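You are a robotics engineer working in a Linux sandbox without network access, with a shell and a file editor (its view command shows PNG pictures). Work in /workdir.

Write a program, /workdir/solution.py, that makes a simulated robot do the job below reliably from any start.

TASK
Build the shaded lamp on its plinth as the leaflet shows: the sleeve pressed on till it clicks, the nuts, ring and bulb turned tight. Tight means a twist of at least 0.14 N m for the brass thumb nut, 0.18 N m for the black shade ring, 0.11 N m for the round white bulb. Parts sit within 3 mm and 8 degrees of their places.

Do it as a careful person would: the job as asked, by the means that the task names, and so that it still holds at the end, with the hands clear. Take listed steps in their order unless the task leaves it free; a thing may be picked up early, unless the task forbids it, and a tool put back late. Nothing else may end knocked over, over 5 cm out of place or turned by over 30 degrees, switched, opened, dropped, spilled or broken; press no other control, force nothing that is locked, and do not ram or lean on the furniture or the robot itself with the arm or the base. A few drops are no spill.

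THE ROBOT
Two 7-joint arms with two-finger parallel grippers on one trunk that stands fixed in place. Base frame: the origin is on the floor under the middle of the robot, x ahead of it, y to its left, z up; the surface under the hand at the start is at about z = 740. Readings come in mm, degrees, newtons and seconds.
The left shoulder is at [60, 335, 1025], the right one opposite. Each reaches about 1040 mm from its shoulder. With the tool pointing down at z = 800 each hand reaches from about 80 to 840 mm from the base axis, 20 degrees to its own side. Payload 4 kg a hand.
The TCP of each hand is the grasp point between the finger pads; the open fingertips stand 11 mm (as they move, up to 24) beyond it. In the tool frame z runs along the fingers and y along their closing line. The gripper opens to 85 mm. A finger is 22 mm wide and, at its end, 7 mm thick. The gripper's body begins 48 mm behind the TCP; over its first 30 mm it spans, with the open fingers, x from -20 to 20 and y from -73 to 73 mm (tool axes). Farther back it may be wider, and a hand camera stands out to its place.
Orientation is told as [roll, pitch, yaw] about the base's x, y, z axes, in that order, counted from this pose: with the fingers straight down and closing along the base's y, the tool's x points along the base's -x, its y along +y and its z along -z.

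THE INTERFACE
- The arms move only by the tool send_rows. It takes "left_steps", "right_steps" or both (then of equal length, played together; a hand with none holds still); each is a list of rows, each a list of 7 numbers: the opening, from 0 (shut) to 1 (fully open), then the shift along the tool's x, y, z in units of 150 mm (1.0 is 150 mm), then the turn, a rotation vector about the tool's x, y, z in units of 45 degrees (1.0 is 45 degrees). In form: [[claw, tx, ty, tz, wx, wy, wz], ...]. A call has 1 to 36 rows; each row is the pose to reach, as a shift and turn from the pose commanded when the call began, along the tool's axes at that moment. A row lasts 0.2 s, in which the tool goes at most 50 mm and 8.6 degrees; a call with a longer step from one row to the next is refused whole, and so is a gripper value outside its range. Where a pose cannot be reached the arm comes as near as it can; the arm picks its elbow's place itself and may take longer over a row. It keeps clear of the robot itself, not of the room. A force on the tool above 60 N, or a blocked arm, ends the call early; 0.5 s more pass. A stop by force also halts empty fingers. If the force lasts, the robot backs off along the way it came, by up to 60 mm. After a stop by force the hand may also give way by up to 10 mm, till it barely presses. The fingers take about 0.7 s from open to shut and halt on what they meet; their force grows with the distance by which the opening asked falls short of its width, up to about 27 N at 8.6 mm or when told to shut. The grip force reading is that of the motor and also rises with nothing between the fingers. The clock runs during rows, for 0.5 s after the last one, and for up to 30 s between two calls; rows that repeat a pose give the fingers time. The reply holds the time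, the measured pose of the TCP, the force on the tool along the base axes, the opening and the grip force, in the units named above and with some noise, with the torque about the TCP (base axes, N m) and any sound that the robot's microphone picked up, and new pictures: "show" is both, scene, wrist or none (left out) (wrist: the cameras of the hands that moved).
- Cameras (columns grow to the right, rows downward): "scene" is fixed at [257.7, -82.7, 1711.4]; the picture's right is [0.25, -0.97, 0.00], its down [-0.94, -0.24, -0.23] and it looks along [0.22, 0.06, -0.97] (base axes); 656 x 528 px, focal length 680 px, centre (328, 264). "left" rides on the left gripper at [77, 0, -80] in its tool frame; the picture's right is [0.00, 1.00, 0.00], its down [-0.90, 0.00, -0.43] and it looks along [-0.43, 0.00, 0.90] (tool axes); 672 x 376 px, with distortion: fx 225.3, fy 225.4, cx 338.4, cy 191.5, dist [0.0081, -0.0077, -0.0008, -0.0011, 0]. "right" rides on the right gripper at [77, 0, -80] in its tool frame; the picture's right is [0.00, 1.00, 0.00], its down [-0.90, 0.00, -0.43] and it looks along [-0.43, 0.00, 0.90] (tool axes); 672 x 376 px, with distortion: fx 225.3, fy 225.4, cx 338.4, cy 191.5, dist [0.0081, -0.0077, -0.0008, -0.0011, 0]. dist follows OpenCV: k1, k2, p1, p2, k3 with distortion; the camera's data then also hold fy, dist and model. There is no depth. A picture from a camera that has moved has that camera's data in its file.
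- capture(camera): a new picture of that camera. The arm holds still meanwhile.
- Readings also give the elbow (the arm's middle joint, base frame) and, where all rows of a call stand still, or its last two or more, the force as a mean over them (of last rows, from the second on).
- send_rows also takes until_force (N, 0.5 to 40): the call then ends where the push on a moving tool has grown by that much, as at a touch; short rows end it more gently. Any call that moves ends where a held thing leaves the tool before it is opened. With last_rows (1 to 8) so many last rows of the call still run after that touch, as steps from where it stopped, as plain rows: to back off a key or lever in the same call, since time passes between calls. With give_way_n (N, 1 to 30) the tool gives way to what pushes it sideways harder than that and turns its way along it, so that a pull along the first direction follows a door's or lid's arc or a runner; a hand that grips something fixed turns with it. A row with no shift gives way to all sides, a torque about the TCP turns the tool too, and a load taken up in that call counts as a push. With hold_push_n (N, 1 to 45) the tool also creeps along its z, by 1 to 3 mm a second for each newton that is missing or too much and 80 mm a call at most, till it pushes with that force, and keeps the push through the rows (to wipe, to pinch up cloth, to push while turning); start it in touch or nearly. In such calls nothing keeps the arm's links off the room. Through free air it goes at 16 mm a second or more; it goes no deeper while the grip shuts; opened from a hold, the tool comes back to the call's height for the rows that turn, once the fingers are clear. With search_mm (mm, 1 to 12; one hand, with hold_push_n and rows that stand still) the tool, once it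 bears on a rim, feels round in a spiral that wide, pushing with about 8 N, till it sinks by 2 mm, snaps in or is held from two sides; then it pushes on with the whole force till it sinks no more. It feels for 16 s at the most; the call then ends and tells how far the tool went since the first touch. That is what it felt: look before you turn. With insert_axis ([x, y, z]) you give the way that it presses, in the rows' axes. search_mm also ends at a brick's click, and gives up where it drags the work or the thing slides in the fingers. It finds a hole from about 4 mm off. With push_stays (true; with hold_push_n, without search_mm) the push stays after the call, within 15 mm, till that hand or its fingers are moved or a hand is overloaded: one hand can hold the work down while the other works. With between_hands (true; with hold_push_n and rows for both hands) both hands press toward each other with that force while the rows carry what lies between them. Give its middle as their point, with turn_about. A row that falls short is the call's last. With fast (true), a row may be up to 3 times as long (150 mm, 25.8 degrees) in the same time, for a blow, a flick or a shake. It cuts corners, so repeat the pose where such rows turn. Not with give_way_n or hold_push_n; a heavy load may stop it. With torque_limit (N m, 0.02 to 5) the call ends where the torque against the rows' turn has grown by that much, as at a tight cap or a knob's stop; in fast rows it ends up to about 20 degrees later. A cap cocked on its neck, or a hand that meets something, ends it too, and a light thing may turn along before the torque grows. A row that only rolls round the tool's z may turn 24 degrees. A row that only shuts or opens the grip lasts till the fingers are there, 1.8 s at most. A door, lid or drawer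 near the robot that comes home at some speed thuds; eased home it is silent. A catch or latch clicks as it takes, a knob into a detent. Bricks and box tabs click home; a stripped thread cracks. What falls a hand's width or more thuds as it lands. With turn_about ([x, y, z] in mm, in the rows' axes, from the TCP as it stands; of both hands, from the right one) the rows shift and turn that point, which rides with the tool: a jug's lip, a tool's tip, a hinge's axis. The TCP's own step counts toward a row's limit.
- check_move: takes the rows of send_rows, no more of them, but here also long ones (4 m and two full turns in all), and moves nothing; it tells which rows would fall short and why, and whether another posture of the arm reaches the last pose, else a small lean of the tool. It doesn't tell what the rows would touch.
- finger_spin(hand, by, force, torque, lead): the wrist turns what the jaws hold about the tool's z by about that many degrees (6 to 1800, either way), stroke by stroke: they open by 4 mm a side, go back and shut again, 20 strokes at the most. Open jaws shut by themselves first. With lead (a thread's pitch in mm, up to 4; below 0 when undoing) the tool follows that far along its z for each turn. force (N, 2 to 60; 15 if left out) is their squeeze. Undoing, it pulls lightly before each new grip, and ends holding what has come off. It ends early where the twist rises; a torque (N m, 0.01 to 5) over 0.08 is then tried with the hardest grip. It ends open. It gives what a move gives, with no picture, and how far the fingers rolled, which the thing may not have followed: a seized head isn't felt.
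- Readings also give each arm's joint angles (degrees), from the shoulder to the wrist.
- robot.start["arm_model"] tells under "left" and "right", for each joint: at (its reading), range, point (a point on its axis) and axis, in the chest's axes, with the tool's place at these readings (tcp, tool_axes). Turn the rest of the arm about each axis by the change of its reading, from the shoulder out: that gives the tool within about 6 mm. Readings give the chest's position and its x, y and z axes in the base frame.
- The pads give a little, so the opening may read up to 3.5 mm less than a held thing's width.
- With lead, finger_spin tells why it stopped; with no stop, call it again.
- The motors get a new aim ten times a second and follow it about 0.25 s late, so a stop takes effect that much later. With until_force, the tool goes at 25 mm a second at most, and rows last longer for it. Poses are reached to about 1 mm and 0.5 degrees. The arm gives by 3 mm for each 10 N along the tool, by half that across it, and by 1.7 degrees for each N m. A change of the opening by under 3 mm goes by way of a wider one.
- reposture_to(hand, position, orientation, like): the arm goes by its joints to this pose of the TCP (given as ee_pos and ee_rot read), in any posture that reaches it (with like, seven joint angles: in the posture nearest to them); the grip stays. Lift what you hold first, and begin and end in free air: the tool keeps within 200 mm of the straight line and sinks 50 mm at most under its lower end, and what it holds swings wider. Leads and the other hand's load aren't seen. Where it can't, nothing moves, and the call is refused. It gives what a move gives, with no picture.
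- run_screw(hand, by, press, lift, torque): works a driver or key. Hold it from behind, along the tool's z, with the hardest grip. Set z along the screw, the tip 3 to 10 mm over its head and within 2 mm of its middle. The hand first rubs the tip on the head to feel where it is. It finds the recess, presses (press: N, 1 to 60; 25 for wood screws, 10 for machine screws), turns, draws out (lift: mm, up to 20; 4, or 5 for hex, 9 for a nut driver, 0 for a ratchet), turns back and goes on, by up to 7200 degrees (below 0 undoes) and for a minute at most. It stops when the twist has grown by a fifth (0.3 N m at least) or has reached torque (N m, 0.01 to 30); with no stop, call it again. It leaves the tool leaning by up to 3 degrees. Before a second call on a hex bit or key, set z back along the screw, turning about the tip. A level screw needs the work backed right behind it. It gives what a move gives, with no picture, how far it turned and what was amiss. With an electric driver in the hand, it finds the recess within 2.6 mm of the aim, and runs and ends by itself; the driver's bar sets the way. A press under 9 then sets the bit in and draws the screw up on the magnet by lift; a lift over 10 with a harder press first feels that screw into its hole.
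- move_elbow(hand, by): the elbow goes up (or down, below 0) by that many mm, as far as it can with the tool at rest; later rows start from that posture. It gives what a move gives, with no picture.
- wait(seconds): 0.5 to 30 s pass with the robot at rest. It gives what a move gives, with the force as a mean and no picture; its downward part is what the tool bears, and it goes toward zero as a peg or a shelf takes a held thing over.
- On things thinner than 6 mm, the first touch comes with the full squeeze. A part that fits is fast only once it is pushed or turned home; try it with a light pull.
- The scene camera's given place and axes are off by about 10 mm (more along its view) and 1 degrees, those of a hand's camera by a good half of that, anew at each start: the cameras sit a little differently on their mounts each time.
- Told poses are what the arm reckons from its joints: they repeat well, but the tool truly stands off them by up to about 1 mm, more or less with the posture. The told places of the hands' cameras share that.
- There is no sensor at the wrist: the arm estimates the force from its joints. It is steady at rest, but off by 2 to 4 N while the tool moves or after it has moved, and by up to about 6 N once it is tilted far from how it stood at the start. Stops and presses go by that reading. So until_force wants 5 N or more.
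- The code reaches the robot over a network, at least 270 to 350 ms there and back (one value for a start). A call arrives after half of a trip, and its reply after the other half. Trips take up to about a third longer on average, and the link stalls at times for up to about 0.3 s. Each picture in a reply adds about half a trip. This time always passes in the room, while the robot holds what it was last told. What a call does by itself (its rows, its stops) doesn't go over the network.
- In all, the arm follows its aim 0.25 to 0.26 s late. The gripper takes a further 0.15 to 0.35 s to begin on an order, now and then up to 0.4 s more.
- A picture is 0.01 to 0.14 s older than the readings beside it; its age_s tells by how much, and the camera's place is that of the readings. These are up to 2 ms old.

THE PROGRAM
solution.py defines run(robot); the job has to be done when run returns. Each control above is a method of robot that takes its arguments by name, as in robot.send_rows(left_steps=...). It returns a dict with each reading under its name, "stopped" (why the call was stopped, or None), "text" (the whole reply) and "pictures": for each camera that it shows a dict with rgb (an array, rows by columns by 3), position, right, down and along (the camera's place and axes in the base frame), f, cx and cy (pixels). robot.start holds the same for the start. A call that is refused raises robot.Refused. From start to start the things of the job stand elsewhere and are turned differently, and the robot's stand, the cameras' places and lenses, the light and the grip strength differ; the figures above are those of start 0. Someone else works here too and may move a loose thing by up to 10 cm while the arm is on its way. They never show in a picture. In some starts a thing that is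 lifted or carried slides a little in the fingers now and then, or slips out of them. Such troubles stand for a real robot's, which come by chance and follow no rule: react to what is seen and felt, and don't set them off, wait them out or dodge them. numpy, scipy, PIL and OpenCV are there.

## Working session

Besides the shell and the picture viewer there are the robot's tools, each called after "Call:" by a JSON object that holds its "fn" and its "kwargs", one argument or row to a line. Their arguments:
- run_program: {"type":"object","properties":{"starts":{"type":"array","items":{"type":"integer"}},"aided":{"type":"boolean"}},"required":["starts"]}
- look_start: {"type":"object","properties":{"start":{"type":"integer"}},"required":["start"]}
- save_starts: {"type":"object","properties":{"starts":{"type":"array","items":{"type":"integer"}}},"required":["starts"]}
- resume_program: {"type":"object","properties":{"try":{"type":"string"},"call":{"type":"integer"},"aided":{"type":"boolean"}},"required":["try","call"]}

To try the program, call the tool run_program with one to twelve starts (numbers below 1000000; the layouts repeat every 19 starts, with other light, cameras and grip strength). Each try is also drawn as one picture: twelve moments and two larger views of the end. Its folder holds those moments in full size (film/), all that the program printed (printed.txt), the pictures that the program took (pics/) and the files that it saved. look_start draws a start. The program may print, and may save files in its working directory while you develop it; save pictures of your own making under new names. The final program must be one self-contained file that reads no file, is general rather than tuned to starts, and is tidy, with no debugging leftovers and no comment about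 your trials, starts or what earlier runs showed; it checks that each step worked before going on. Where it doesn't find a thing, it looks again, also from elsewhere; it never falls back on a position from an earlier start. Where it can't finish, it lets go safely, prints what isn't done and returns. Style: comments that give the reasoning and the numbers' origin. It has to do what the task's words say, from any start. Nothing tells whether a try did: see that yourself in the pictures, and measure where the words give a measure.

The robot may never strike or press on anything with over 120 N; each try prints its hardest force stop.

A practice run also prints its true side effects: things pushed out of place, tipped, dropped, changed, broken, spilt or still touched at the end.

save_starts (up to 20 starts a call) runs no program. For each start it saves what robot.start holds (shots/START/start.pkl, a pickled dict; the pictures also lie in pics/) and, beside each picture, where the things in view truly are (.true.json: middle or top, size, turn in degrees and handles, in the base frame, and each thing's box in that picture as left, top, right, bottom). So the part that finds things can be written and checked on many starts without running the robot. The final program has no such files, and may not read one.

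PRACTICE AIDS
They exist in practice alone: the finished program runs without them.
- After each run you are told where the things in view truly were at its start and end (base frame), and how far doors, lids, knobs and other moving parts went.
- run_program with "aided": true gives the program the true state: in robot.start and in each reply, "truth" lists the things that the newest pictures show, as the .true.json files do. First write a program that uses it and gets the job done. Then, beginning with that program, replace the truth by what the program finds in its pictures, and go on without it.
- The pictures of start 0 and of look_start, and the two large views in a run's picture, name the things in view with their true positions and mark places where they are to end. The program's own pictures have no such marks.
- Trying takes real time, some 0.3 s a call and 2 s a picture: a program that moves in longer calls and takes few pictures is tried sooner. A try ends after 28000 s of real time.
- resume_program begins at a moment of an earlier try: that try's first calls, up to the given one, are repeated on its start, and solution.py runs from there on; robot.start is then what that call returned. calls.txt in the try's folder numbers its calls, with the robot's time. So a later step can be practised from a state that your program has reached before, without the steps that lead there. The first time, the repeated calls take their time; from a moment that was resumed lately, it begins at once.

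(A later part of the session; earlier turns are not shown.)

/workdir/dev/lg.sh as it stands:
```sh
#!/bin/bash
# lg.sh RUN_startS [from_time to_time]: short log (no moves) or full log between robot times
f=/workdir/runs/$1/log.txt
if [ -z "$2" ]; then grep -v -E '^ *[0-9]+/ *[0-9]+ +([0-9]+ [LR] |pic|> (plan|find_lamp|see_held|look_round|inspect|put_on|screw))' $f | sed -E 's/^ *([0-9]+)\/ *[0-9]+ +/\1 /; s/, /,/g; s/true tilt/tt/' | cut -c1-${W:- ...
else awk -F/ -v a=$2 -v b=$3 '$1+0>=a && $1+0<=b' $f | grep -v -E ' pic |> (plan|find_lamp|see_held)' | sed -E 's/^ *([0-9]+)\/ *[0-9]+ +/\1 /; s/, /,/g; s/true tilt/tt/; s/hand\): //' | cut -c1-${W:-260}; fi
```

Call:
{"fn": "run_program", "kwargs": {
  "starts": [1008,1015,2001,3002,3001,4010,4015,4009],
  "aided": true
}}

```text
start 1008: the program ran to its end; ended at 940 s after 459 calls; force stops 0; side effects: none; picture: runs/046_start1008/film.png
truly, at the start (base frame, mm): porcelain lamp holder middle [450.0, 145.0, 759.0], turned -90.0 degrees; contact insert middle [450.0, -142.0, 761.0], turned 151.0 degrees; enamel lamp shade middle [425.0, -235.0, 763.0], turned -90.0 degrees; brass thumb nut middle [256.0, 24.0, 758.0], turned 5.0 degrees; brass thumb nut middle [224.0, 88.0, 746.0], turned -16.0 degrees; black holder sleeve middle [329.0, 15.0, 772.0], turned 80.0 degrees; black shade ring middle [304.0, -120.0, 758.0], turned 71.0 degrees; round white bulb middle [255.0, -271.0, 791.0], turned 162.0 degrees; shaded lamp leaflet middle [653.0, -53.0, 873.0], turned -91.0 degrees; lamp plinth middle [425.0, -40.0, 769.0], turned -90.0 degrees; shaded lamp work board middle [375.0, -40.0, 757.0], turned -90.0 degrees; orange pin keeper middle [385.0, -363.0, 758.0], turned -90.0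 degrees; flat mains blade middle [395.0, -421.0, 766.0], turned -90.0 degrees; green circuit board middle [315.0, -425.0, 766.0], turned -90.0 degrees; flat mains blade middle [395.0, -459.0, 766.0], turned -90.0 degrees
truly, at the end (base frame, mm): porcelain lamp holder middle [425.0, -40.0, 781.0], turned -92.0 degrees; contact insert middle [425.0, -39.0, 789.0], turned 148.0 degrees; enamel lamp shade middle [425.0, -39.0, 816.0], turned -154.0 degrees; brass thumb nut middle [256.0, 24.0, 758.0], turned 5.0 degrees; brass thumb nut middle [224.0, 88.0, 746.0], turned -16.0 degrees; black holder sleeve middle [425.0, -40.0, 808.0], turned 58.0 degrees; black shade ring middle [425.0, -40.0, 813.0], turned -117.0 degrees; round white bulb middle [255.0, -271.0, 791.0], turned 162.0 degrees; flat mains blade middle [395.0, -421.0, 766.0], turned -90.0 degrees; flat mains blade middle [395.0, -459.0, 766.0], turned -90.0 degrees; green circuit board middle [315.0, -425.0, 766.0], turned -90.0 degrees; night light back shell middle [391.0, -555.0, 783.0], turned -90.0 degrees; orange pin keeper middle [385.0, -363.0, 758.0], turned -90.0 degrees; night light work board middle [350.0, -555.0, 759.0], turned -90.0 degrees; night light leaflet middle [604.0, -555.0, 873.0], turned -90.0 degrees; black panda ear middle [274.0, -605.0, 763.0], turned -90.0 degrees
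truly, parts that move: door lever turns from 0 (shut) to 40 (open) degrees: -0 at the start, -0 to -0 on the way, -0 at the end
The lamp is built.

start 1015: the program ran to its end; ended at 918 s after 443 calls; force stops 0; side effects: none; picture: runs/046_start1015/film.png
truly, at the start (base frame, mm): porcelain lamp holder middle [554.0, 115.0, 759.0], turned 72.0 degrees; contact insert middle [340.0, 229.0, 754.0], turned -95.0 degrees; enamel lamp shade middle [543.0, -196.0, 763.0], turned 92.0 degrees; brass thumb nut middle [333.0, 173.0, 746.0], turned 60.0 degrees; brass thumb nut middle [388.0, 116.0, 758.0], turned 32.0 degrees; black holder sleeve middle [378.0, 39.0, 772.0], turned -68.0 degrees; black shade ring middle [342.0, -288.0, 754.0], turned 178.0 degrees; round white bulb middle [418.0, -53.0, 791.0], turned 85.0 degrees; orange pin keeper middle [485.0, -363.0, 758.0], turned -90.0 degrees; flat mains blade middle [495.0, -421.0, 766.0], turned -90.0 degrees; green circuit board middle [415.0, -425.0, 766.0], turned -90.0 degrees; flat mains blade middle [495.0, -459.0, 766.0], turned -90.0 degrees; lamp plinth middle [525.0, -40.0, 769.0], turned -90.0 degrees; night light back shell middle [491.0, -555.0, 783.0], turned -90.0 degrees; shaded lamp work board middle [475.0, -40.0, 757.0], turned -90.0 degrees; night light work board middle [450.0, -555.0, 759.0], turned -90.0 degrees
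truly, at the end (base frame, mm): porcelain lamp holder middle [525.0, -40.0, 781.0], turned 88.0 degrees; contact insert middle [525.0, -39.0, 789.0], turned -133.0 degrees; enamel lamp shade middle [525.0, -40.0, 816.0], turned -32.0 degrees; brass thumb nut middle [333.0, 173.0, 746.0], turned 60.0 degrees; brass thumb nut middle [388.0, 116.0, 758.0], turned 32.0 degrees; black holder sleeve middle [525.0, -40.0, 808.0], turned -101.0 degrees; black shade ring middle [525.0, -40.0, 813.0], turned -8.0 degrees; round white bulb middle [418.0, -53.0, 791.0], turned 85.0 degrees; green circuit board middle [415.0, -425.0, 766.0], turned -90.0 degrees; flat mains blade middle [495.0, -421.0, 766.0], turned -90.0 degrees; flat mains blade middle [495.0, -459.0, 766.0], turned -90.0 degrees; night light back shell middle [491.0, -555.0, 783.0], turned -90.0 degrees; orange pin keeper middle [485.0, -363.0, 758.0], turned -90.0 degrees; black panda ear middle [374.0, -605.0, 763.0], turned -90.0 degrees; night light work board middle [450.0, -555.0, 759.0], turned -90.0 degrees; panda eye middle [428.0, -635.0, 761.0], turned -90.0 degrees
The lamp is built.

start 2001: the program ran to its end; ended at 231 s after 120 calls; force stops 0; side effects: none; picture: runs/046_start2001/film.png
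truly, at the start (base frame, mm): porcelain lamp holder middle [470.0, 206.0, 759.0], turned -158.0 degrees; contact insert middle [277.0, 52.0, 749.0], turned -32.0 degrees; enamel lamp shade middle [475.0, -135.0, 763.0], turned -90.0 degrees; brass thumb nut middle [336.0, 30.0, 758.0], turned 130.0 degrees; brass thumb nut middle [380.0, 23.0, 758.0], turned 100.0 degrees; black holder sleeve middle [458.0, 288.0, 772.0], turned 87.0 degrees; black shade ring middle [355.0, 93.0, 758.0], turned 87.0 degrees; round white bulb middle [283.0, -142.0, 779.0], turned 165.0 degrees; orange pin keeper middle [435.0, -263.0, 758.0], turned -90.0 degrees; lamp plinth middle [475.0, 60.0, 769.0], turned -90.0 degrees; shaded lamp work board middle [425.0, 60.0, 757.0], turned -90.0 degrees; shaded lamp leaflet middle [674.0, 26.0, 873.0], turned -93.0 degrees; flat mains blade middle [445.0, -321.0, 766.0], turned -90.0 degrees; green circuit board middle [365.0, -325.0, 766.0], turned -90.0 degrees; flat mains blade middle [445.0, -359.0, 766.0], turned -90.0 degrees; night light back shell middle [441.0, -455.0, 783.0], turned -90.0 degrees
truly, at the end (base frame, mm): porcelain lamp holder middle [476.0, 61.0, 781.0], turned -90.0 degrees; contact insert middle [277.0, 52.0, 749.0], turned -32.0 degrees; enamel lamp shade middle [475.0, -135.0, 763.0], turned -90.0 degrees; brass thumb nut middle [476.0, 15.0, 791.0], turned 82.0 degrees; brass thumb nut middle [380.0, 23.0, 758.0], turned 100.0 degrees; black holder sleeve middle [458.0, 288.0, 772.0], turned 87.0 degrees; black shade ring middle [355.0, 93.0, 758.0], turned 87.0 degrees; round white bulb middle [283.0, -142.0, 779.0], turned 165.0 degrees; night light back shell middle [441.0, -455.0, 783.0], turned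 -90.0 degrees; flat mains blade middle [445.0, -359.0, 766.0], turned -90.0 degrees; black panda ear middle [324.0, -505.0, 763.0], turned -90.0 degrees; panda eye middle [378.0, -535.0, 761.0], turned -90.0 degrees; night light work board middle [400.0, -455.0, 759.0], turned -90.0 degrees; flat mains blade middle [445.0, -321.0, 766.0], turned -90.0 degrees; green circuit board middle [365.0, -325.0, 766.0], turned -90.0 degrees; black panda ear middle [324.0, -565.0, 763.0], turned -90.0 degrees
The lamp is built.

start 3002: the program ran to its end; ended at 239 s after 128 calls; force stops 0; side effects: none; picture: runs/046_start3002/film.png
truly, at the start (base frame, mm): porcelain lamp holder middle [600.0, 183.0, 759.0], turned -74.0 degrees; contact insert middle [500.0, 200.0, 761.0], turned -132.0 degrees; enamel lamp shade middle [581.0, -222.0, 763.0], turned -104.0 degrees; brass thumb nut middle [374.0, 177.0, 746.0], turned 19.0 degrees; brass thumb nut middle [477.0, -153.0, 758.0], turned -45.0 degrees; black holder sleeve middle [431.0, 95.0, 772.0], turned -157.0 degrees; black shade ring middle [440.0, -29.0, 758.0], turned 110.0 degrees; round white bulb middle [462.0, -290.0, 791.0], turned -141.0 degrees; orange pin keeper middle [535.0, -363.0, 758.0], turned -90.0 degrees; flat mains blade middle [545.0, -421.0, 766.0], turned -90.0 degrees; green circuit board middle [465.0, -425.0, 766.0], turned -90.0 degrees; flat mains blade middle [545.0, -459.0, 766.0], turned -90.0 degrees; lamp plinth middle [575.0, -40.0, 769.0], turned -90.0 degrees; shaded lamp work board middle [525.0, -40.0, 757.0], turned -90.0 degrees; night light back shell middle [541.0, -555.0, 783.0], turned -90.0 degrees; night light work board middle [500.0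, -555.0, 759.0], turned -90.0 degrees
truly, at the end (base frame, mm): porcelain lamp holder middle [575.0, -40.0, 781.0], turned -90.0 degrees; contact insert middle [500.0, 200.0, 761.0], turned -132.0 degrees; enamel lamp shade middle [581.0, -222.0, 763.0], turned -104.0 degrees; brass thumb nut middle [374.0, 177.0, 746.0], turned 19.0 degrees; brass thumb nut middle [575.0, -86.0, 791.0], turned -24.0 degrees; black holder sleeve middle [431.0, 95.0, 772.0], turned -157.0 degrees; black shade ring middle [440.0, -29.0, 758.0], turned 110.0 degrees; round white bulb middle [462.0, -290.0, 791.0], turned -141.0 degrees; green circuit board middle [465.0, -425.0, 766.0], turned -90.0 degrees; flat mains blade middle [545.0, -421.0, 766.0], turned -90.0 degrees; flat mains blade middle [545.0, -459.0, 766.0], turned -90.0 degrees; black panda ear middle [424.0, -605.0, 763.0], turned -90.0 degrees; night light back shell middle [541.0, -555.0, 783.0], turned -90.0 degrees; orange pin keeper middle [535.0, -363.0, 758.0], turned -90.0 degrees; night light work board middle [500.0, -555.0, 759.0], turned -90.0 degrees; panda eye middle [478.0, -635.0, 761.0], turned -90.0 degrees
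The lamp is built.

start 3001: the program ran to its end; ended at 384 s after 220 calls; force stops 0; side effects: none; picture: runs/046_start3001/film.png
truly, at the start (base frame, mm): porcelain lamp holder middle [500.0, 95.0, 759.0], turned -90.0 degrees; contact insert middle [281.0, -147.0, 749.0], turned -61.0 degrees; enamel lamp shade middle [500.0, -281.0, 763.0], turned 83.0 degrees; brass thumb nut middle [307.0, 159.0, 758.0], turned -178.0 degrees; brass thumb nut middle [397.0, 23.0, 758.0], turned 162.0 degrees; black holder sleeve middle [313.0, -218.0, 772.0], turned 28.0 degrees; black shade ring middle [372.0, -98.0, 758.0], turned 135.0 degrees; round white bulb middle [314.0, -301.0, 791.0], turned 125.0 degrees; orange pin keeper middle [435.0, -413.0, 758.0], turned -90.0 degrees; flat mains blade middle [445.0, -471.0, 766.0], turned -90.0 degrees; flat mains blade middle [445.0, -509.0, 766.0], turned -90.0 degrees; green circuit board middle [365.0, -475.0, 766.0], turned -90.0 degrees; shaded lamp leaflet middle [705.0, -64.0, 873.0], turned -88.0 degrees; night light leaflet middle [654.0, -605.0, 873.0], turned -90.0 degrees; lamp plinth middle [475.0, -90.0, 769.0], turned -90.0 degrees; night light back shell middle [441.0, -605.0, 783.0], turned -90.0 degrees
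truly, at the end (base frame, mm): porcelain lamp holder middle [475.0, -89.0, 781.0], turned -90.0 degrees; contact insert middle [281.0, -147.0, 749.0], turned -61.0 degrees; enamel lamp shade middle [471.0, 85.0, 763.0], turned 98.0 degrees; brass thumb nut middle [475.0, -135.0, 791.0], turned -92.0 degrees; brass thumb nut middle [397.0, 23.0, 758.0], turned 162.0 degrees; black holder sleeve middle [313.0, -218.0, 772.0], turned 28.0 degrees; black shade ring middle [372.0, -98.0, 758.0], turned 135.0 degrees; round white bulb middle [314.0, -301.0, 791.0], turned 125.0 degrees; flat mains blade middle [445.0, -471.0, 766.0], turned -90.0 degrees; green circuit board middle [365.0, -475.0, 766.0], turned -90.0 degrees; flat mains blade middle [445.0, -509.0, 766.0], turned -90.0 degrees; orange pin keeper middle [435.0, -413.0, 758.0], turned -90.0 degrees; night light back shell middle [441.0, -605.0, 783.0], turned -90.0 degrees; night light work board middle [400.0, -605.0, 759.0], turned -90.0 degrees; black panda ear middle [324.0, -655.0, 763.0], turned -90.0 degrees; panda eye middle [378.0, -685.0, 761.0], turned -90.0 degrees
The lamp is built.

start 4010: the program ran to its end; ended at 1502 s after 755 calls; force stops 0; side effects: none; picture: runs/046_start4010/film.png
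truly, at the start (base frame, mm): porcelain lamp holder middle [450.0, 145.0, 759.0], turned -90.0 degrees; contact insert middle [450.0, -142.0, 761.0], turned 151.0 degrees; enamel lamp shade middle [425.0, -235.0, 763.0], turned -90.0 degrees; brass thumb nut middle [256.0, 24.0, 758.0], turned 5.0 degrees; brass thumb nut middle [224.0, 88.0, 746.0], turned -16.0 degrees; black holder sleeve middle [329.0, 15.0, 772.0], turned 80.0 degrees; black shade ring middle [304.0, -120.0, 758.0], turned 71.0 degrees; round white bulb middle [255.0, -271.0, 791.0], turned 162.0 degrees; lamp plinth middle [425.0, -40.0, 769.0], turned -90.0 degrees; orange pin keeper middle [385.0, -363.0, 758.0], turned -90.0 degrees; shaded lamp work board middle [375.0, -40.0, 757.0], turned -90.0 degrees; shaded lamp leaflet middle [653.0, -53.0, 873.0], turned -91.0 degrees; flat mains blade middle [395.0, -421.0, 766.0], turned -90.0 degrees; green circuit board middle [315.0, -425.0, 766.0], turned -90.0 degrees; flat mains blade middle [395.0, -459.0, 766.0], turned -90.0 degrees
truly, at the end (base frame, mm): porcelain lamp holder middle [425.0, -40.0, 781.0], turned -92.0 degrees; enamel lamp shade middle [426.0, -40.0, 816.0], turned -89.0 degrees; brass thumb nut middle [256.0, 24.0, 758.0], turned 5.0 degrees; black holder sleeve middle [425.0, -40.0, 808.0], turned -60.0 degrees; black shade ring middle [425.0, -40.0, 813.0], turned -39.0 degrees; round white bulb middle [425.0, -40.0, 847.0], turned 177.0 degrees; flat mains blade middle [395.0, -421.0, 766.0], turned -90.0 degrees; flat mains blade middle [395.0, -459.0, 766.0], turned -90.0 degrees; night light back shell middle [391.0, -555.0, 783.0], turned -90.0 degrees; green circuit board middle [315.0, -425.0, 766.0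], turned -90.0 degrees; orange pin keeper middle [385.0, -363.0, 758.0], turned -90.0 degrees; night light work board middle [350.0, -555.0, 759.0], turned -90.0 degrees; night light leaflet middle [604.0, -555.0, 873.0], turned -90.0 degrees; black panda ear middle [274.0, -605.0, 763.0], turned -90.0 degrees; panda eye middle [328.0, -635.0, 761.0], turned -90.0 degrees; black panda ear middle [274.0, -665.0, 763.0], turned -90.0 degrees
truly, parts that move: door lever turns from 0 (shut) to 40 (open) degrees: -0 at the start, -0 to -0 on the way, -0 at the end
The lamp is built.

start 4015: the program ran to its end; ended at 903 s after 453 calls; force stops 0; side effects: none; picture: runs/046_start4015/film.png
truly, at the start (base frame, mm): porcelain lamp holder middle [470.0, 206.0, 759.0], turned -158.0 degrees; contact insert middle [277.0, 52.0, 749.0], turned -32.0 degrees; enamel lamp shade middle [475.0, -135.0, 763.0], turned -90.0 degrees; brass thumb nut middle [336.0, 30.0, 758.0], turned 130.0 degrees; brass thumb nut middle [380.0, 23.0, 758.0], turned 100.0 degrees; black holder sleeve middle [458.0, 288.0, 772.0], turned 87.0 degrees; black shade ring middle [355.0, 93.0, 758.0], turned 87.0 degrees; round white bulb middle [283.0, -142.0, 779.0], turned 165.0 degrees; orange pin keeper middle [435.0, -263.0, 758.0], turned -90.0 degrees; lamp plinth middle [475.0, 60.0, 769.0], turned -90.0 degrees; shaded lamp leaflet middle [674.0, 26.0, 873.0], turned -93.0 degrees; shaded lamp work board middle [425.0, 60.0, 757.0], turned -90.0 degrees; flat mains blade middle [445.0, -321.0, 766.0], turned -90.0 degrees; green circuit board middle [365.0, -325.0, 766.0], turned -90.0 degrees; flat mains blade middle [445.0, -359.0, 766.0], turned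 -90.0 degrees
truly, at the end (base frame, mm): porcelain lamp holder middle [475.0, 61.0, 781.0], turned -90.0 degrees; contact insert middle [475.0, 61.0, 789.0], turned -76.0 degrees; enamel lamp shade middle [475.0, -135.0, 763.0], turned -90.0 degrees; brass thumb nut middle [475.0, 14.0, 791.0], turned 80.0 degrees; brass thumb nut middle [379.0, 22.0, 758.0], turned 103.0 degrees; black holder sleeve middle [564.0, 52.0, 767.0], turned 103.0 degrees; black shade ring middle [355.0, 93.0, 758.0], turned 87.0 degrees; round white bulb middle [283.0, -142.0, 779.0], turned 165.0 degrees; night light back shell middle [441.0, -455.0, 783.0], turned -90.0 degrees; flat mains blade middle [445.0, -359.0, 766.0], turned -90.0 degrees; black panda ear middle [324.0, -505.0, 763.0], turned -90.0 degrees; panda eye middle [378.0, -535.0, 761.0], turned -90.0 degrees; night light work board middle [400.0, -455.0, 759.0], turned -90.0 degrees; flat mains blade middle [445.0, -321.0, 766.0], turned -90.0 degrees; green circuit board middle [365.0, -325.0, 766.0], turned -90.0 degrees; black panda ear middle [324.0, -565.0, 763.0], turned -90.0 degrees
Stopped: 6 tries at the sleeve failed. Not done: thumb nut, sleeve, shade, shade ring, bulb

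start 4009: the program ran to its end; ended at 1050 s after 556 calls; force stops 0; side effects: lamp sleeve on the floor; picture: runs/046_start4009/film.png
truly, at the start (base frame, mm): porcelain lamp holder middle [600.0, 183.0, 759.0], turned -74.0 degrees; contact insert middle [500.0, 200.0, 761.0], turned -132.0 degrees; enamel lamp shade middle [581.0, -222.0, 763.0], turned -104.0 degrees; brass thumb nut middle [374.0, 177.0, 746.0], turned 19.0 degrees; brass thumb nut middle [477.0, -153.0, 758.0], turned -45.0 degrees; black holder sleeve middle [431.0, 95.0, 772.0], turned -157.0 degrees; black shade ring middle [440.0, -29.0, 758.0], turned 110.0 degrees; round white bulb middle [462.0, -290.0, 791.0], turned -141.0 degrees; orange pin keeper middle [535.0, -363.0, 758.0], turned -90.0 degrees; lamp plinth middle [575.0, -40.0, 769.0], turned -90.0 degrees; flat mains blade middle [545.0, -421.0, 766.0], turned -90.0 degrees; green circuit board middle [465.0, -425.0, 766.0], turned -90.0 degrees; shaded lamp work board middle [525.0, -40.0, 757.0], turned -90.0 degrees; flat mains blade middle [545.0, -459.0, 766.0], turned -90.0 degrees; shaded lamp leaflet middle [781.0, -57.0, 873.0], turned -87.0 degrees; night light back shell middle [541.0, -555.0, 783.0], turned -90.0 degrees
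truly, at the end (base frame, mm): porcelain lamp holder middle [575.0, -39.0, 781.0], turned -90.0 degrees; contact insert middle [576.0, -40.0, 789.0], turned -131.0 degrees; enamel lamp shade middle [586.0, 160.0, 763.0], turned -59.0 degrees; brass thumb nut middle [576.0, -85.0, 791.0], turned 141.0 degrees; brass thumb nut middle [464.0, -40.0, 758.0], turned -37.0 degrees; black holder sleeve middle [87.0, -356.0, 24.0], turned -177.0 degrees; black shade ring middle [516.0, 91.0, 758.0], turned 108.0 degrees; round white bulb middle [470.0, -114.0, 791.0], turned -141.0 degrees; green circuit board middle [465.0, -425.0, 766.0], turned -90.0 degrees; flat mains blade middle [545.0, -459.0, 766.0], turned -90.0 degrees; flat mains blade middle [545.0, -421.0, 766.0], turned -90.0 degrees; black panda ear middle [424.0, -605.0, 763.0], turned -90.0 degrees; night light back shell middle [541.0, -555.0, 783.0], turned -90.0 degrees; orange pin keeper middle [535.0, -363.0, 758.0], turned -90.0 degrees; night light work board middle [500.0, -555.0, 759.0], turned -90.0 degrees; panda eye middle [478.0, -635.0, 761.0], turned -90.0 degrees
Stopped: 6 tries at the sleeve failed. Not done: thumb nut, sleeve, shade, shade ring, bulb
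```

```bash
cd /workdir; for s in 1008 1015; do echo == $s; W=150 dev/lg.sh 046_start$s | sed -n '/=== mount shade ring/,$p' | grep -v -E 'off |find_lamp|PROOF|> (pick_up|set_down|find_axis|straighten)|see_held|find_axis'; done
```

```text
== 1008
335 === mount shade ring at call 184
335 < plan right final True lean 0 grasp [0.0,0.0,26.2] open 73 picktilt 15 posture [38.9,70.9,-46.5,611.1] -> [426.2,-38.9,805.9] tilt 0 posture [38.
344 locate shade ring (87,87) [427.3,104.7,758.2] tilt 0 | err [2.3,0.7,-0.8] tt 180 0.7s
344 < plan right final True lean 0 grasp [0.0,0.0,26.2] open 73 picktilt 0 posture [48.8,55.2,-45.1,575.9] -> [426.2,-38.9,805.9] tilt 0 posture [53.0
373 < inspect left 0.4 shares [0.5,0.51,0.32] [425.9,-37.6,812.7] tilt 0 | err [0.9,1.4,-0.3] tt 180
562 < screw tight False left -4.2
568 < inspect left 0.9 shares [0.54,0.54,0.27] [425.6,-39.6,813.3] tilt 0 | err [1.6,0.4,0.3] tt 180
585 ## The shade ring is not on yet: it dropped past its thread and turns freely,so it is upside down.
585 > recover
601 === mount shade ring at call 311
616 < plan left final False lean 150 grasp [-5.1,0.0,-10.5] open 73 picktilt 30 posture [-108.6,48.4,-48.1,531.8] -> [322.2,54.9,781.4] tilt 100 postu
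627 locate shade ring (87,87) [309.1,-103.5,758.4] tilt 180 | err [-0.9,1.5,-0.6] tt 180 1.3s
627 < plan left final False lean 150 grasp [-1.7,0.0,-12.5] open 73 picktilt 30 posture [-108.0,47.4,-47.1,527.2] -> [319.9,57.3,781.4] tilt 100 postu
660 check ['left hand would fall short: row 13,14,15 (row 13: joint 4 at its end (1 is at the shoulder); short by 3.0 mm and 150.0 degrees; another po
660 < plan left final False lean 60 grasp [-14.9,0.0,17.6] open 73 picktilt 40 posture [-130.3,55.4,-54.4,479.2] -> [309.6,-105.5,758.8] tilt 15 postu
688 locate shade ring (87,87) [320.7,55.3,779.0] tilt 89 | err [-0.3,1.3,0.0] tt 90 0.8s
688 < plan left final False lean 40 grasp [14.1,0.0,19.6] open 73 picktilt 51 posture [22.4,53.3,-47.7,460.9] -> [312.5,-103.9,758.8] tilt 15 posture 
718 locate shade ring (87,87) [321.2,54.0,779.3] tilt 89 | err [0.2,0.0,0.3] tt 90 1.1s
718 < plan left final False lean 40 grasp [14.1,0.0,19.6] open 73 picktilt 51 posture [22.6,53.9,-48.4,463.9] -> [312.5,-103.9,758.8] tilt 15 posture 
756 < plan left final True lean 0 grasp [0.0,0.0,26.2] open 73 picktilt 15 posture [-44.9,58.0,-34.6,516.7] -> [425.6,-39.6,805.9] tilt 0 posture [-51
764 locate shade ring (87,87) [312.0,-103.4,758.2] tilt 0 | err [0.0,0.6,0.2] tt 0 1.0s
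764 < plan left final True lean 0 grasp [0.0,0.0,26.2] open 73 picktilt 0 posture [-106.8,47.8,-37.8,510.0] -> [425.6,-39.6,805.9] tilt 0 posture [-11
773 locate shade ring (87,87) [312.5,-103.3,758.2] tilt 0 | err [0.5,0.7,0.2] tt 0 1.0s
773 < plan left final True lean 0 grasp [0.0,0.0,26.2] open 73 picktilt 0 posture [-106.8,47.8,-37.8,510.2] -> [425.6,-39.6,805.9] tilt 0 posture [-11
803 < inspect left 8.0 shares [0.35,0.57,0.59] [424.2,-39.1,820.3] tilt 0 | err [0.2,0.9,-0.7] tt 0
929 < screw tight True left -0.0
935 < inspect left 0.3 shares [0.59,0.59,0.39] [423.8,-40.0,812.7] tilt 0 | err [-1.2,-0.0,-0.3] tt 0
935 ## The shade ring is on.
935 DONE
935 ## The lamp is built.
940 aim error median [0.21 0.24 0.26]
== 1015
362 === mount shade ring at call 187
368 < plan right final True lean 0 grasp [0.0,0.0,26.2] open 73 picktilt 15 posture [73.6,67.3,-59.4,574.7] -> [524.0,-40.6,807.6] tilt 0 posture [66.
378 locate shade ring (87,87) [523.7,-186.0,758.3] tilt 0 | err [-0.3,-1.0,-0.7] tt 180 0.7s
378 < plan right final True lean 0 grasp [0.0,0.0,26.2] open 73 picktilt 0 posture [57.4,45.6,-35.6,490.9] -> [524.0,-40.6,807.6] tilt 0 posture [51.9
390 ! pick_up the fingers closed to 0.0 mm on the shade ring
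390 ## The shade ring is not on yet: the fingers closed to 0.0 mm on the shade ring.
390 > recover
396 === mount shade ring at call 204
396 < plan right final True lean 0 grasp [0.0,0.0,26.2] open 73 picktilt 0 posture [102.4,45.6,-35.6,490.9] -> [524.0,-40.6,807.6] tilt 0 posture [96.
403 locate shade ring (87,87) [465.6,-161.4,758.3] tilt 0 | err [-0.4,-1.4,-0.7] tt 180 0.7s
403 < plan right final True lean 0 grasp [0.0,0.0,26.2] open 73 picktilt 0 posture [46.9,41.1,-30.8,445.4] -> [524.0,-40.6,807.6] tilt 0 posture [51.9
411 locate shade ring (87,87) [465.5,-161.1,758.3] tilt 0 | err [-0.5,-1.1,-0.7] tt 180 0.9s
411 < plan right final True lean 0 grasp [0.0,0.0,26.2] open 73 picktilt 0 posture [46.8,41.1,-30.8,445.4] -> [524.0,-40.6,807.6] tilt 0 posture [51.9
439 < inspect left -0.3 shares [0.52,0.52,0.31] [523.9,-39.8,813.7] tilt 0 | err [-1.1,-0.8,0.7] tt 180
621 < screw tight False left -4.2
627 < inspect left -0.4 shares [0.54,0.49,0.32] [524.8,-40.5,813.6] tilt 0 | err [-0.2,-0.5,0.6] tt 180
644 ## The shade ring is not on yet: it dropped past its thread and turns freely,so it is upside down.
644 > recover
660 === mount shade ring at call 337
660 < plan right final False lean 130 grasp [8.1,0.0,-10.8] open 73 picktilt 50 posture [24.1,80.5,-15.0,513.0] -> [427.3,-145.5,781.0] tilt 100 postu
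682 locate shade ring (87,87) [413.9,35.7,758.4] tilt 180 | err [-0.1,-0.3,-0.6] tt 180 1.3s
682 < plan right final False lean 130 grasp [8.1,0.0,-10.8] open 73 picktilt 50 posture [24.1,80.6,-15.3,515.3] -> [427.3,-145.5,781.0] tilt 100 postu
714 < plan right final False lean 60 grasp [14.9,0.0,17.6] open 73 picktilt 49 posture [-36.2,73.9,1.0,332.7] -> [524.2,-186.7,758.6] tilt 15 posture 
741 locate shade ring (87,87) [429.7,-145.0,780.4] tilt 89 | err [1.7,-2.0,0.4] tt 90 0.9s
741 < plan right final False lean 40 grasp [14.1,0.0,19.6] open 73 picktilt 55 posture [-34.0,80.6,-8.3,382.5] -> [457.5,85.0,759.1] tilt 15 posture [
775 < plan right final True lean 0 grasp [0.0,0.0,26.2] open 73 picktilt 15 posture [-66.1,73.2,-67.7,642.7] -> [524.8,-40.5,807.6] tilt 0 posture [-6
784 locate shade ring (87,87) [456.6,85.7,758.3] tilt 0 | err [-0.4,-1.3,0.3] tt 0 0.7s
784 < plan right final True lean 0 grasp [0.0,0.0,26.2] open 73 picktilt 0 posture [-82.5,55.9,-45.7,581.2] -> [524.8,-40.5,807.6] tilt 0 posture [-83
813 < inspect left 6.6 shares [0.27,0.56,0.56] [524.3,-40.4,820.6] tilt 0 | err [-0.7,-1.4,-0.4] tt 0
907 < screw tight True left -0.3
912 < inspect left -0.7 shares [0.56,0.35,0.3] [525.2,-40.6,813.3] tilt 0 | err [0.2,-0.6,0.3] tt 0
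912 ## The shade ring is on.
912 DONE
912 ## The lamp is built.
917 aim error median [0.29 0.29 0.32]
```

```bash
cd /workdir; for s in 2001 3002 3001 4010 4015 4009; do echo == $s; W=140 dev/lg.sh 046_start$s | sed -n '/DROP/,$p' | grep -E 'DROP|locate|##|make_room|inspect|None' | grep -v '(120,192) NONE' | cut -c1-125; done
```

```text
== 2001
== 3002
== 3001
151 DROP into shade
151 ## The thumb nut is not on yet: forced.
167 locate thumb nut (87,87) NONE 0.2s
262 ## The thumb nut is not on yet: the thumb nut is not to be seen.
276 > make_room thumb nut
290 locate shade (87,87) [501.5,-280.9,762.5] tilt 0 | err [1.5,0.1,-0.5] tt 0 0.5s
331 locate thumb nut (120,192) [489.0,-276.3,758.0] tilt 0 | err [1.0,0.7,0.0] tt 0 1.0s
342 locate thumb nut (87,87) [488.6,-276.9,758.0] tilt 0 | err [0.6,0.1,0.0] tt 0 0.7s
374 < inspect left 4.2 shares [0.27,0.63,0.63] [476.1,-133.5,790.8] tilt 0 | err [1.1,1.5,-0.2] tt 0
380 < inspect left 4.0 shares [0.27,0.67,0.67] [476.1,-133.6,790.7] tilt 0 | err [1.1,1.4,-0.3] tt 0
380 ## The thumb nut is on.
380 ## The thumb nut is on.
380 ## The lamp is built.
== 4010
114 DROP holder 0 5
117 ## The holder is not on yet: the held thing left the tool (forced).
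134 locate holder (87,87) [380.5,-40.5,781.1] tilt 0 | err [-0.5,0.5,0.1] tt 0 1.4s
134 < inspect left None shares [0.11,0.57,0.56] [380.5,-40.5,781.1] tilt 0 | err [-0.5,0.5,0.1] tt 0
146 locate holder (87,87) [380.2,-40.4,781.1] tilt 0 | err [-0.8,0.6,0.1] tt 0 1.3s
175 < inspect left -0.2 shares [0.57,0.58,0.58] [424.8,-39.9,780.8] tilt 0 | err [-0.2,-0.9,-0.2] tt 0
175 ## The holder is on.
185 locate thumb nut (87,87) [223.5,88.6,746.0] tilt 0 | err [-0.5,0.6,-0.0] tt 0 0.9s
201 DROP thumb nut 0 4
203 ## The thumb nut is not on yet: the held thing left the tool (forced).
221 < inspect left 5.7 shares [0.26,0.49,0.54] [424.5,-84.9,791.7] tilt 0 | err [-0.5,0.1,0.7] tt 0
227 < inspect left 5.2 shares [0.28,0.62,0.63] [424.9,-84.5,791.2] tilt 0 | err [-0.1,0.5,0.2] tt 0
227 ## The thumb nut is on.
227 ## The thumb nut is on.
235 locate insert (87,87) [449.7,-142.4,761.0] tilt 0 | err [-0.3,-0.4,-0.0] tt 0 0.8s
247 DROP insert 2 7
250 ## The insert is not on yet: the held thing left the tool (forced).
267 locate insert (87,87) [381.1,-40.8,789.0] tilt 93 | err [-0.9,0.2,1.0] tt 92 0.8s
267 < inspect left None shares [0.32,0.22,0.54] [381.1,-40.8,789.0] tilt 93 | err [-0.9,0.2,1.0] tt 92
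288 locate insert (87,87) [491.9,66.9,764.5] tilt 25 | err [109.9,107.9,-23.5] tt 92 0.7s
304 locate insert (87,87) NONE 0.4s
325 locate insert (120,192) [381.4,-41.0,787.5] tilt 93 | err [-0.6,0.0,-0.5] tt 92 1.6s
351 locate insert (87,87) [381.1,-41.2,787.8] tilt 92 | err [-0.9,-0.2,-0.2] tt 92 0.9s
403 locate insert (87,87) [424.8,88.6,761.0] tilt 0 | err [-0.2,-0.4,-0.0] tt 0 1.1s
434 < inspect left -0.0 shares [0.65,0.65,0.66] [424.7,-39.7,788.8] tilt 0 | err [-0.3,0.3,-0.2] tt 0
434 ## The insert is on.
442 locate sleeve (87,87) [328.9,14.2,771.9] tilt 0 | err [-0.1,-0.8,-0.1] tt 0 1.4s
457 DROP sleeve 0 5
459 ## The sleeve is not on yet: the held thing left the tool (forced).
477 locate sleeve (87,87) NONE 1.1s
499 locate sleeve (120,192) [521.3,-121.8,762.9] tilt 104 | err [0.3,-0.8,-0.1] tt 103 2.0s
499 < inspect left None shares [0.2,0.17,0.53] [521.3,-121.8,762.9] tilt 104 | err [0.3,-0.8,-0.1] tt 103
499 ## The sleeve is not on yet: the sleeve is no longer on the lamp.
534 locate sleeve (87,87) [521.0,-120.8,763.2] tilt 103 | err [0.0,0.2,0.2] tt 103 1.0s
556 ## The sleeve is not on yet: the fingers closed to 49.3 mm on the sleeve.
586 locate sleeve (87,87) [522.1,-120.4,762.3] tilt 102 | err [1.1,0.6,-0.7] tt 103 1.2s
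606 ## The sleeve is not on yet: the fingers closed to 48.2 mm on the sleeve.
636 locate sleeve (87,87) [521.4,-120.3,764.6] tilt 104 | err [0.4,0.7,1.6] tt 103 0.8s
682 locate sleeve (87,87) [304.6,-36.2,771.9] tilt 0 | err [-0.4,0.8,-0.1] tt 0 1.2s
713 < inspect left 0.5 shares [0.52,0.52,0.51] [424.3,-39.3,808.3] tilt 0 | err [-0.7,0.7,0.3] tt 0
713 ## The sleeve is on.
724 locate shade (87,87) [425.1,-235.1,762.5] tilt 0 | err [0.1,-0.1,-0.5] tt 0 0.8s
740 DROP shade 0 4
742 ## The shade is not on yet: the held thing left the tool (forced).
764 < inspect left -0.3 shares [0.86,0.86,0.71] [424.0,-39.4,816.0] tilt 0 | err [0.0,0.6,0.0] tt 0
764 ## The shade is on.
773 locate shade ring (87,87) [303.7,-120.3,758.2] tilt 0 | err [-0.3,-0.3,0.2] tt 0 1.7s
785 DROP shade ring 0 5
788 ## The shade ring is not on yet: the held thing left the tool (forced).
801 locate shade ring (87,87) [282.3,-97.9,758.2] tilt 0 | err [-0.7,0.1,-0.8] tt 180 1.6s
801 < inspect left None shares [0.21,0.59,0.58] [282.3,-97.9,758.2] tilt 0 | err [-0.7,0.1,-0.8] tt 180
820 locate shade ring (87,87) [282.9,-98.3,758.2] tilt 0 | err [-0.1,-0.3,-0.8] tt 180 1.1s
848 < inspect left 0.0 shares [0.57,0.58,0.35] [425.3,-40.6,813.4] tilt 0 | err [0.3,-0.6,0.4] tt 180
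1067 < inspect left -0.6 shares [0.6,0.6,0.34] [423.2,-40.4,812.8] tilt 0 | err [-0.8,-0.4,-0.2] tt 180
1085 ## The shade ring is not on yet: it dropped past its thread and turns freely,so it is upside down.
1117 locate shade ring (87,87) [309.8,-105.8,758.4] tilt 180 | err [-1.2,0.2,-0.6] tt 180 1.2s
1177 locate shade ring (87,87) [390.5,-175.9,779.7] tilt 90 | err [-0.5,0.1,-0.3] tt 90 0.6s
1232 locate shade ring (87,87) [308.1,-104.8,758.2] tilt 0 | err [0.1,-0.8,0.2] tt 0 0.8s
1264 < inspect left 6.7 shares [0.3,0.59,0.59] [423.5,-40.0,820.1] tilt 0 | err [-0.5,0.0,-0.9] tt 0
1433 < inspect left -1.0 shares [0.64,0.4,0.36] [424.1,-39.7,812.4] tilt 0 | err [-0.9,0.3,-0.6] tt 0
1433 ## The shade ring is on.
1444 locate bulb (87,87) [255.4,-270.5,791.2] tilt 0 | err [0.4,0.5,0.2] tt 0 1.3s
1465 DROP bulb 0 4
1468 ## The bulb is not on yet: the held thing left the tool (forced).
1491 < inspect left 9.1 shares [0.61,0.61,0.61] [424.8,-39.5,847.3] tilt 0 | err [-0.2,0.5,0.3] tt 0
1497 < inspect left 8.9 shares [0.5,0.6,0.59] [424.6,-39.6,847.1] tilt 0 | err [-0.4,0.4,0.1] tt 0
1497 ## The bulb is on.
1497 ## The lamp is built.
== 4015
110 DROP holder 3 7
113 ## The holder is not on yet: the held thing left the tool (forced).
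131 locate holder (87,87) [485.7,63.0,790.6] tilt 10 | err [-0.3,2.0,0.6] tt 26 1.1s
131 < inspect left None shares [0.33,0.11,0.36] [485.7,63.0,790.6] tilt 10 | err [-0.3,2.0,0.6] tt 26
144 locate holder (87,87) [486.0,62.5,790.7] tilt 25 | err [0.0,1.5,0.7] tt 26 1.0s
174 < inspect left -0.1 shares [0.52,0.52,0.51] [474.7,61.3,781.7] tilt 0 | err [-0.3,1.3,0.7] tt 0
174 ## The holder is on.
183 locate thumb nut (87,87) [336.0,30.5,758.0] tilt 0 | err [0.0,0.5,-0.0] tt 0 0.9s
194 DROP thumb nut 1 6
196 ## The thumb nut is not on yet: the held thing left the tool (forced).
217 locate thumb nut (87,87) [445.1,23.1,782.0] tilt 15 | err [0.1,1.1,1.0] tt 12 0.7s
217 < inspect left None shares [0.4,0.63,0.62] [445.1,23.1,782.0] tilt 15 | err [0.1,1.1,1.0] tt 12
228 locate thumb nut (87,87) [444.9,22.6,781.1] tilt 13 | err [-0.1,0.6,0.1] tt 12 0.5s
253 locate thumb nut (87,87) [394.5,156.7,758.0] tilt 0 | err [0.5,0.7,-0.0] tt 0 0.7s
264 ## The thumb nut is not on yet: stopped in row 9 (right hand): the held thing left the tool; the commanded pose is now th
283 locate thumb nut (87,87) [404.6,87.1,760.9] tilt 35 | err [-0.4,1.1,-0.1] tt 32 0.6s
297 locate thumb nut (87,87) [405.4,87.2,760.6] tilt 38 | err [0.4,1.2,-0.4] tt 32 1.3s
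327 locate thumb nut (87,87) [393.7,156.3,758.0] tilt 0 | err [0.7,0.3,-0.0] tt 0 0.7s
358 < inspect left 4.0 shares [0.27,0.64,0.64] [475.4,15.9,790.7] tilt 0 | err [0.4,1.9,-0.3] tt 0
364 < inspect left 4.1 shares [0.25,0.61,0.61] [475.3,15.9,790.8] tilt 0 | err [0.3,1.9,-0.2] tt 0
364 ## The thumb nut is on.
364 ## The thumb nut is on.
373 locate insert (87,87) [276.4,52.9,749.0] tilt 0 | err [-0.6,0.9,0.0] tt 0 1.1s
385 DROP insert 0 5
387 ## The insert is not on yet: the held thing left the tool (forced).
403 locate insert (87,87) [399.4,70.1,766.4] tilt 94 | err [-0.6,2.1,0.4] tt 90 0.6s
403 < inspect left None shares [0.29,0.2,0.5] [399.4,70.1,766.4] tilt 94 | err [-0.6,2.1,0.4] tt 90
421 locate insert (87,87) [400.2,69.1,766.1] tilt 88 | err [0.2,1.1,0.1] tt 90 1.1s
442 locate insert (87,87) [398.4,69.2,766.2] tilt 89 | err [-1.6,1.2,0.2] tt 90 1.2s
467 locate insert (87,87) [400.2,69.4,766.0] tilt 86 | err [0.2,1.4,0.0] tt 90 1.4s
512 locate insert (87,87) [391.6,161.6,761.0] tilt 0 | err [-0.4,0.6,0.0] tt 0 1.3s
545 < inspect left -0.0 shares [0.61,0.61,0.61] [474.8,61.9,789.7] tilt 0 | err [-0.2,0.9,0.7] tt 0
545 ## The insert is on.
559 locate sleeve (87,87) [455.8,288.3,771.9] tilt 0 | err [-2.2,0.3,-0.1] tt 0 1.2s
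571 DROP sleeve 5 10
575 ## The sleeve is not on yet: the held thing left the tool (forced).
590 locate sleeve (87,87) [563.3,52.1,767.5] tilt 156 | err [-1.7,1.1,0.5] tt 161 1.1s
590 < inspect left None shares [0.2,0.21,0.49] [563.3,52.1,767.5] tilt 156 | err [-1.7,1.1,0.5] tt 161
590 ## The sleeve is not on yet: the sleeve is no longer on the lamp.
616 locate sleeve (87,87) NONE 1.4s
640 locate sleeve (120,192) [563.3,51.7,767.5] tilt 157 | err [-1.7,0.7,0.5] tt 161 2.6s
661 locate sleeve (87,87) [563.0,50.9,767.0] tilt 163 | err [-2.0,-0.1,-0.0] tt 161 1.3s
682 ## The sleeve is not on yet: the fingers closed to 48.8 mm on the sleeve.
714 locate sleeve (87,87) [563.7,51.6,766.9] tilt 162 | err [-1.3,0.6,-0.1] tt 161 1.3s
735 ## The sleeve is not on yet: the fingers closed to 48.8 mm on the sleeve.
758 locate sleeve (87,87) NONE 1.5s
808 locate sleeve (120,192) [564.4,52.3,766.2] tilt 160 | err [0.4,0.3,-0.8] tt 160 4.0s
826 locate sleeve (87,87) [565.0,51.9,766.9] tilt 163 | err [1.0,-0.1,-0.1] tt 160 1.2s
845 ## The sleeve is not on yet: the fingers closed to 48.8 mm on the sleeve.
875 locate sleeve (87,87) [564.5,52.0,766.8] tilt 160 | err [0.5,1.0,-0.2] tt 159 1.6s
894 ## The sleeve is not on yet: the fingers closed to 48.5 mm on the sleeve.
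894 ## Stopped: 6 tries at the sleeve failed. Not done: thumb nut,sleeve,shade,shade ring,bulb
== 4009
117 DROP holder 0 4
120 ## The holder is not on yet: the held thing left the tool (forced).
136 < inspect left -0.5 shares [0.59,0.59,0.59] [574.0,-39.0,781.1] tilt 0 | err [-1.0,0.0,0.1] tt 0
136 ## The holder is on.
146 locate thumb nut (87,87) [372.8,177.9,746.0] tilt 0 | err [-1.2,0.9,0.0] tt 0 0.9s
159 DROP thumb nut 0 5
161 ## The thumb nut is not on yet: the held thing left the tool (forced).
177 locate thumb nut (87,87) [530.9,-74.5,780.6] tilt 0 | err [-1.1,0.5,0.6] tt 0 1.1s
177 < inspect left None shares [0.36,0.36,0.37] [530.9,-74.5,780.6] tilt 0 | err [-1.1,0.5,0.6] tt 0
187 locate thumb nut (87,87) [531.2,-74.4,780.6] tilt 0 | err [-0.8,0.6,0.6] tt 0 1.1s
219 < inspect left 4.3 shares [0.69,0.68,0.68] [574.7,-84.5,790.9] tilt 0 | err [-1.3,0.5,-0.1] tt 0
224 < inspect left 4.0 shares [0.73,0.74,0.74] [574.7,-84.4,790.6] tilt 0 | err [-1.3,0.6,-0.4] tt 0
224 ## The thumb nut is on.
224 ## The thumb nut is on.
234 locate insert (87,87) [439.1,179.7,761.0] tilt 0 | err [-0.9,-0.3,0.0] tt 0 0.8s
246 DROP insert 3 7
248 ## The insert is not on yet: the held thing left the tool (forced).
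266 < inspect left 0.6 shares [0.65,0.66,0.66] [574.6,-38.2,789.7] tilt 0 | err [-1.4,1.8,0.7] tt 0
266 ## The insert is on.
275 locate sleeve (87,87) [430.4,96.2,771.9] tilt 0 | err [-0.6,1.2,-0.1] tt 0 0.7s
286 DROP sleeve 1 6
289 ## The sleeve is not on yet: the held thing left the tool (forced).
305 locate sleeve (87,87) NONE 0.7s
413 ! inspect the sleeve is not to be seen
413 ## The sleeve is not on yet: the sleeve is not to be seen.
429 > make_room sleeve
439 locate shade ring (87,87) [432.3,-30.7,758.2] tilt 0 | err [-0.7,0.3,0.2] tt 0 0.8s
566 ## The sleeve is not on yet: the sleeve is not to be seen.
582 > make_room sleeve
594 locate shade (87,87) [580.6,-222.0,762.5] tilt 0 | err [-0.4,0.0,-0.5] tt 0 0.9s
724 ## The sleeve is not on yet: the sleeve is not to be seen.
741 > make_room sleeve
752 locate thumb nut (87,87) [476.6,-152.2,758.0] tilt 0 | err [-0.4,0.8,0.0] tt 0 1.2s
880 ## The sleeve is not on yet: the sleeve is not to be seen.
897 > make_room sleeve
905 locate bulb (87,87) [461.6,-289.9,791.3] tilt 0 | err [-0.4,0.1,0.3] tt 0 1.6s
1031 ## The sleeve is not on yet: the sleeve is not to be seen.
1031 ## Stopped: 6 tries at the sleeve failed. Not done: thumb nut,sleeve,shade,shade ring,bulb
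```

```bash
cd /workdir; for s in 2001 3002; do W=160 dev/lg.sh 046_start$s | sed -n '/=== mount thumb/,$p' | grep -E 'locate|##|!' | cut -c1-150; done;  W=200 dev/lg.sh 046_start1015 378 391; W=200 dev/lg.sh 046_start4009 280 290
```

```text
186 locate thumb nut (87,87) [336.1,29.6,758.0] tilt 0 | err [0.1,-0.4,0.0] tt 0 0.9s
227 ## The thumb nut is on.
227 ## The thumb nut is on.
227 ## The lamp is built.
183 locate thumb nut (87,87) [468.4,-84.6,758.0] tilt 0 | err [-0.6,1.4,-0.0] tt 0 0.9s
192 locate thumb nut (87,87) [468.7,-84.5,758.0] tilt 0 | err [-0.3,1.5,-0.0] tt 0 0.8s
233 ## The thumb nut is on.
233 ## The thumb nut is on.
233 ## The lamp is built.
378 195 R 2  [544.5,-185.4,837.5] [-14.5,3.9,-75.0] F [0.7,0.0,0.9] Tz -0.34 w 73.6 0.1 j [73,84]  
378 locate shade ring (87,87) [523.7,-186.0,758.3] tilt 0 | err [-0.3,-1.0,-0.7] tt 180 0.7s
378 < plan right final True lean 0 grasp [0.0,0.0,26.2] open 73 picktilt 0 posture [57.4,45.6,-35.6,490.9] -> [524.0,-40.6,807.6] tilt 0 posture [51.9,58.8,-48.8,561.8]
381 198 R 2  [524.0,-185.9,832.8] [0.1,-0.1,-74.9] F [1.3,0.0,0.7] Tz -0.12 w 73.6 0.1 j [48,72]  
384 199 R 14 f9 [523.8,-186.2,779.9] [0.0,0.0,-74.9] F [-0.3,-1.2,4.5] Tz 0.0 w 74.0 1.8 j [41,70]  
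384 off [0.1,-0.2,1.8]
386 200 R 1  [525.9,-187.7,784.1] [-0.2,0.1,-74.8] F [3.5,-4.6,12.7] Tz -0.2 w 0.0 24.1 j [42,71]  
386 off [2.2,-1.7,6.0]
389 201 R 1  [525.9,-187.0,783.8] [-0.4,0.3,-74.7] F [1.2,-1.9,1.4] Tz -0.4 w 73.3 0.0 j [43,71]  
389 off [2.2,-1.0,5.7]
390 202 R 3  [523.9,-186.2,833.9] [-0.1,-0.1,-75.2] F [1.8,-1.0,0.1] Tz -0.26 w 73.3 0.1 j [49,72]  
390 ! pick_up the fingers closed to 0.0 mm on the shade ring
390 ## The shade ring is not on yet: the fingers closed to 0.0 mm on the shade ring.
390 > recover
390 > straighten
281 158 L 14 f9 [430.5,95.7,797.9] [0.1,0.0,29.8] F [-0.9,-1.0,1.0] Tz 0.05 w 57.1 0.0 j [40,94]  
284 159 L 1  [430.5,95.8,798.1] [0.1,0.0,29.8] F [-0.9,-0.7,1.0] Tz 0.05 w 39.4 39.7 j [40,94]  
284 > put_on sleeve
286 160 L 10  [528.5,6.9,861.6] [-0.1,0.0,45.0] F [-1.2,-1.4,-1.4] Tz -0.04 w 39.4 39.7 j [62,87]  
286 DROP sleeve 1 6
289 162 L 6  [556.4,-38.5,864.0] [-0.1,-0.1,45.0] F [-2.0,0.1,-0.1] Tz -0.04 w 49.6 0.1 j [70,87]  
289 ! put_on the held thing left the tool (forced)
289 ## The sleeve is not on yet: the held thing left the tool (forced).
289 > recover
289 > straighten
```

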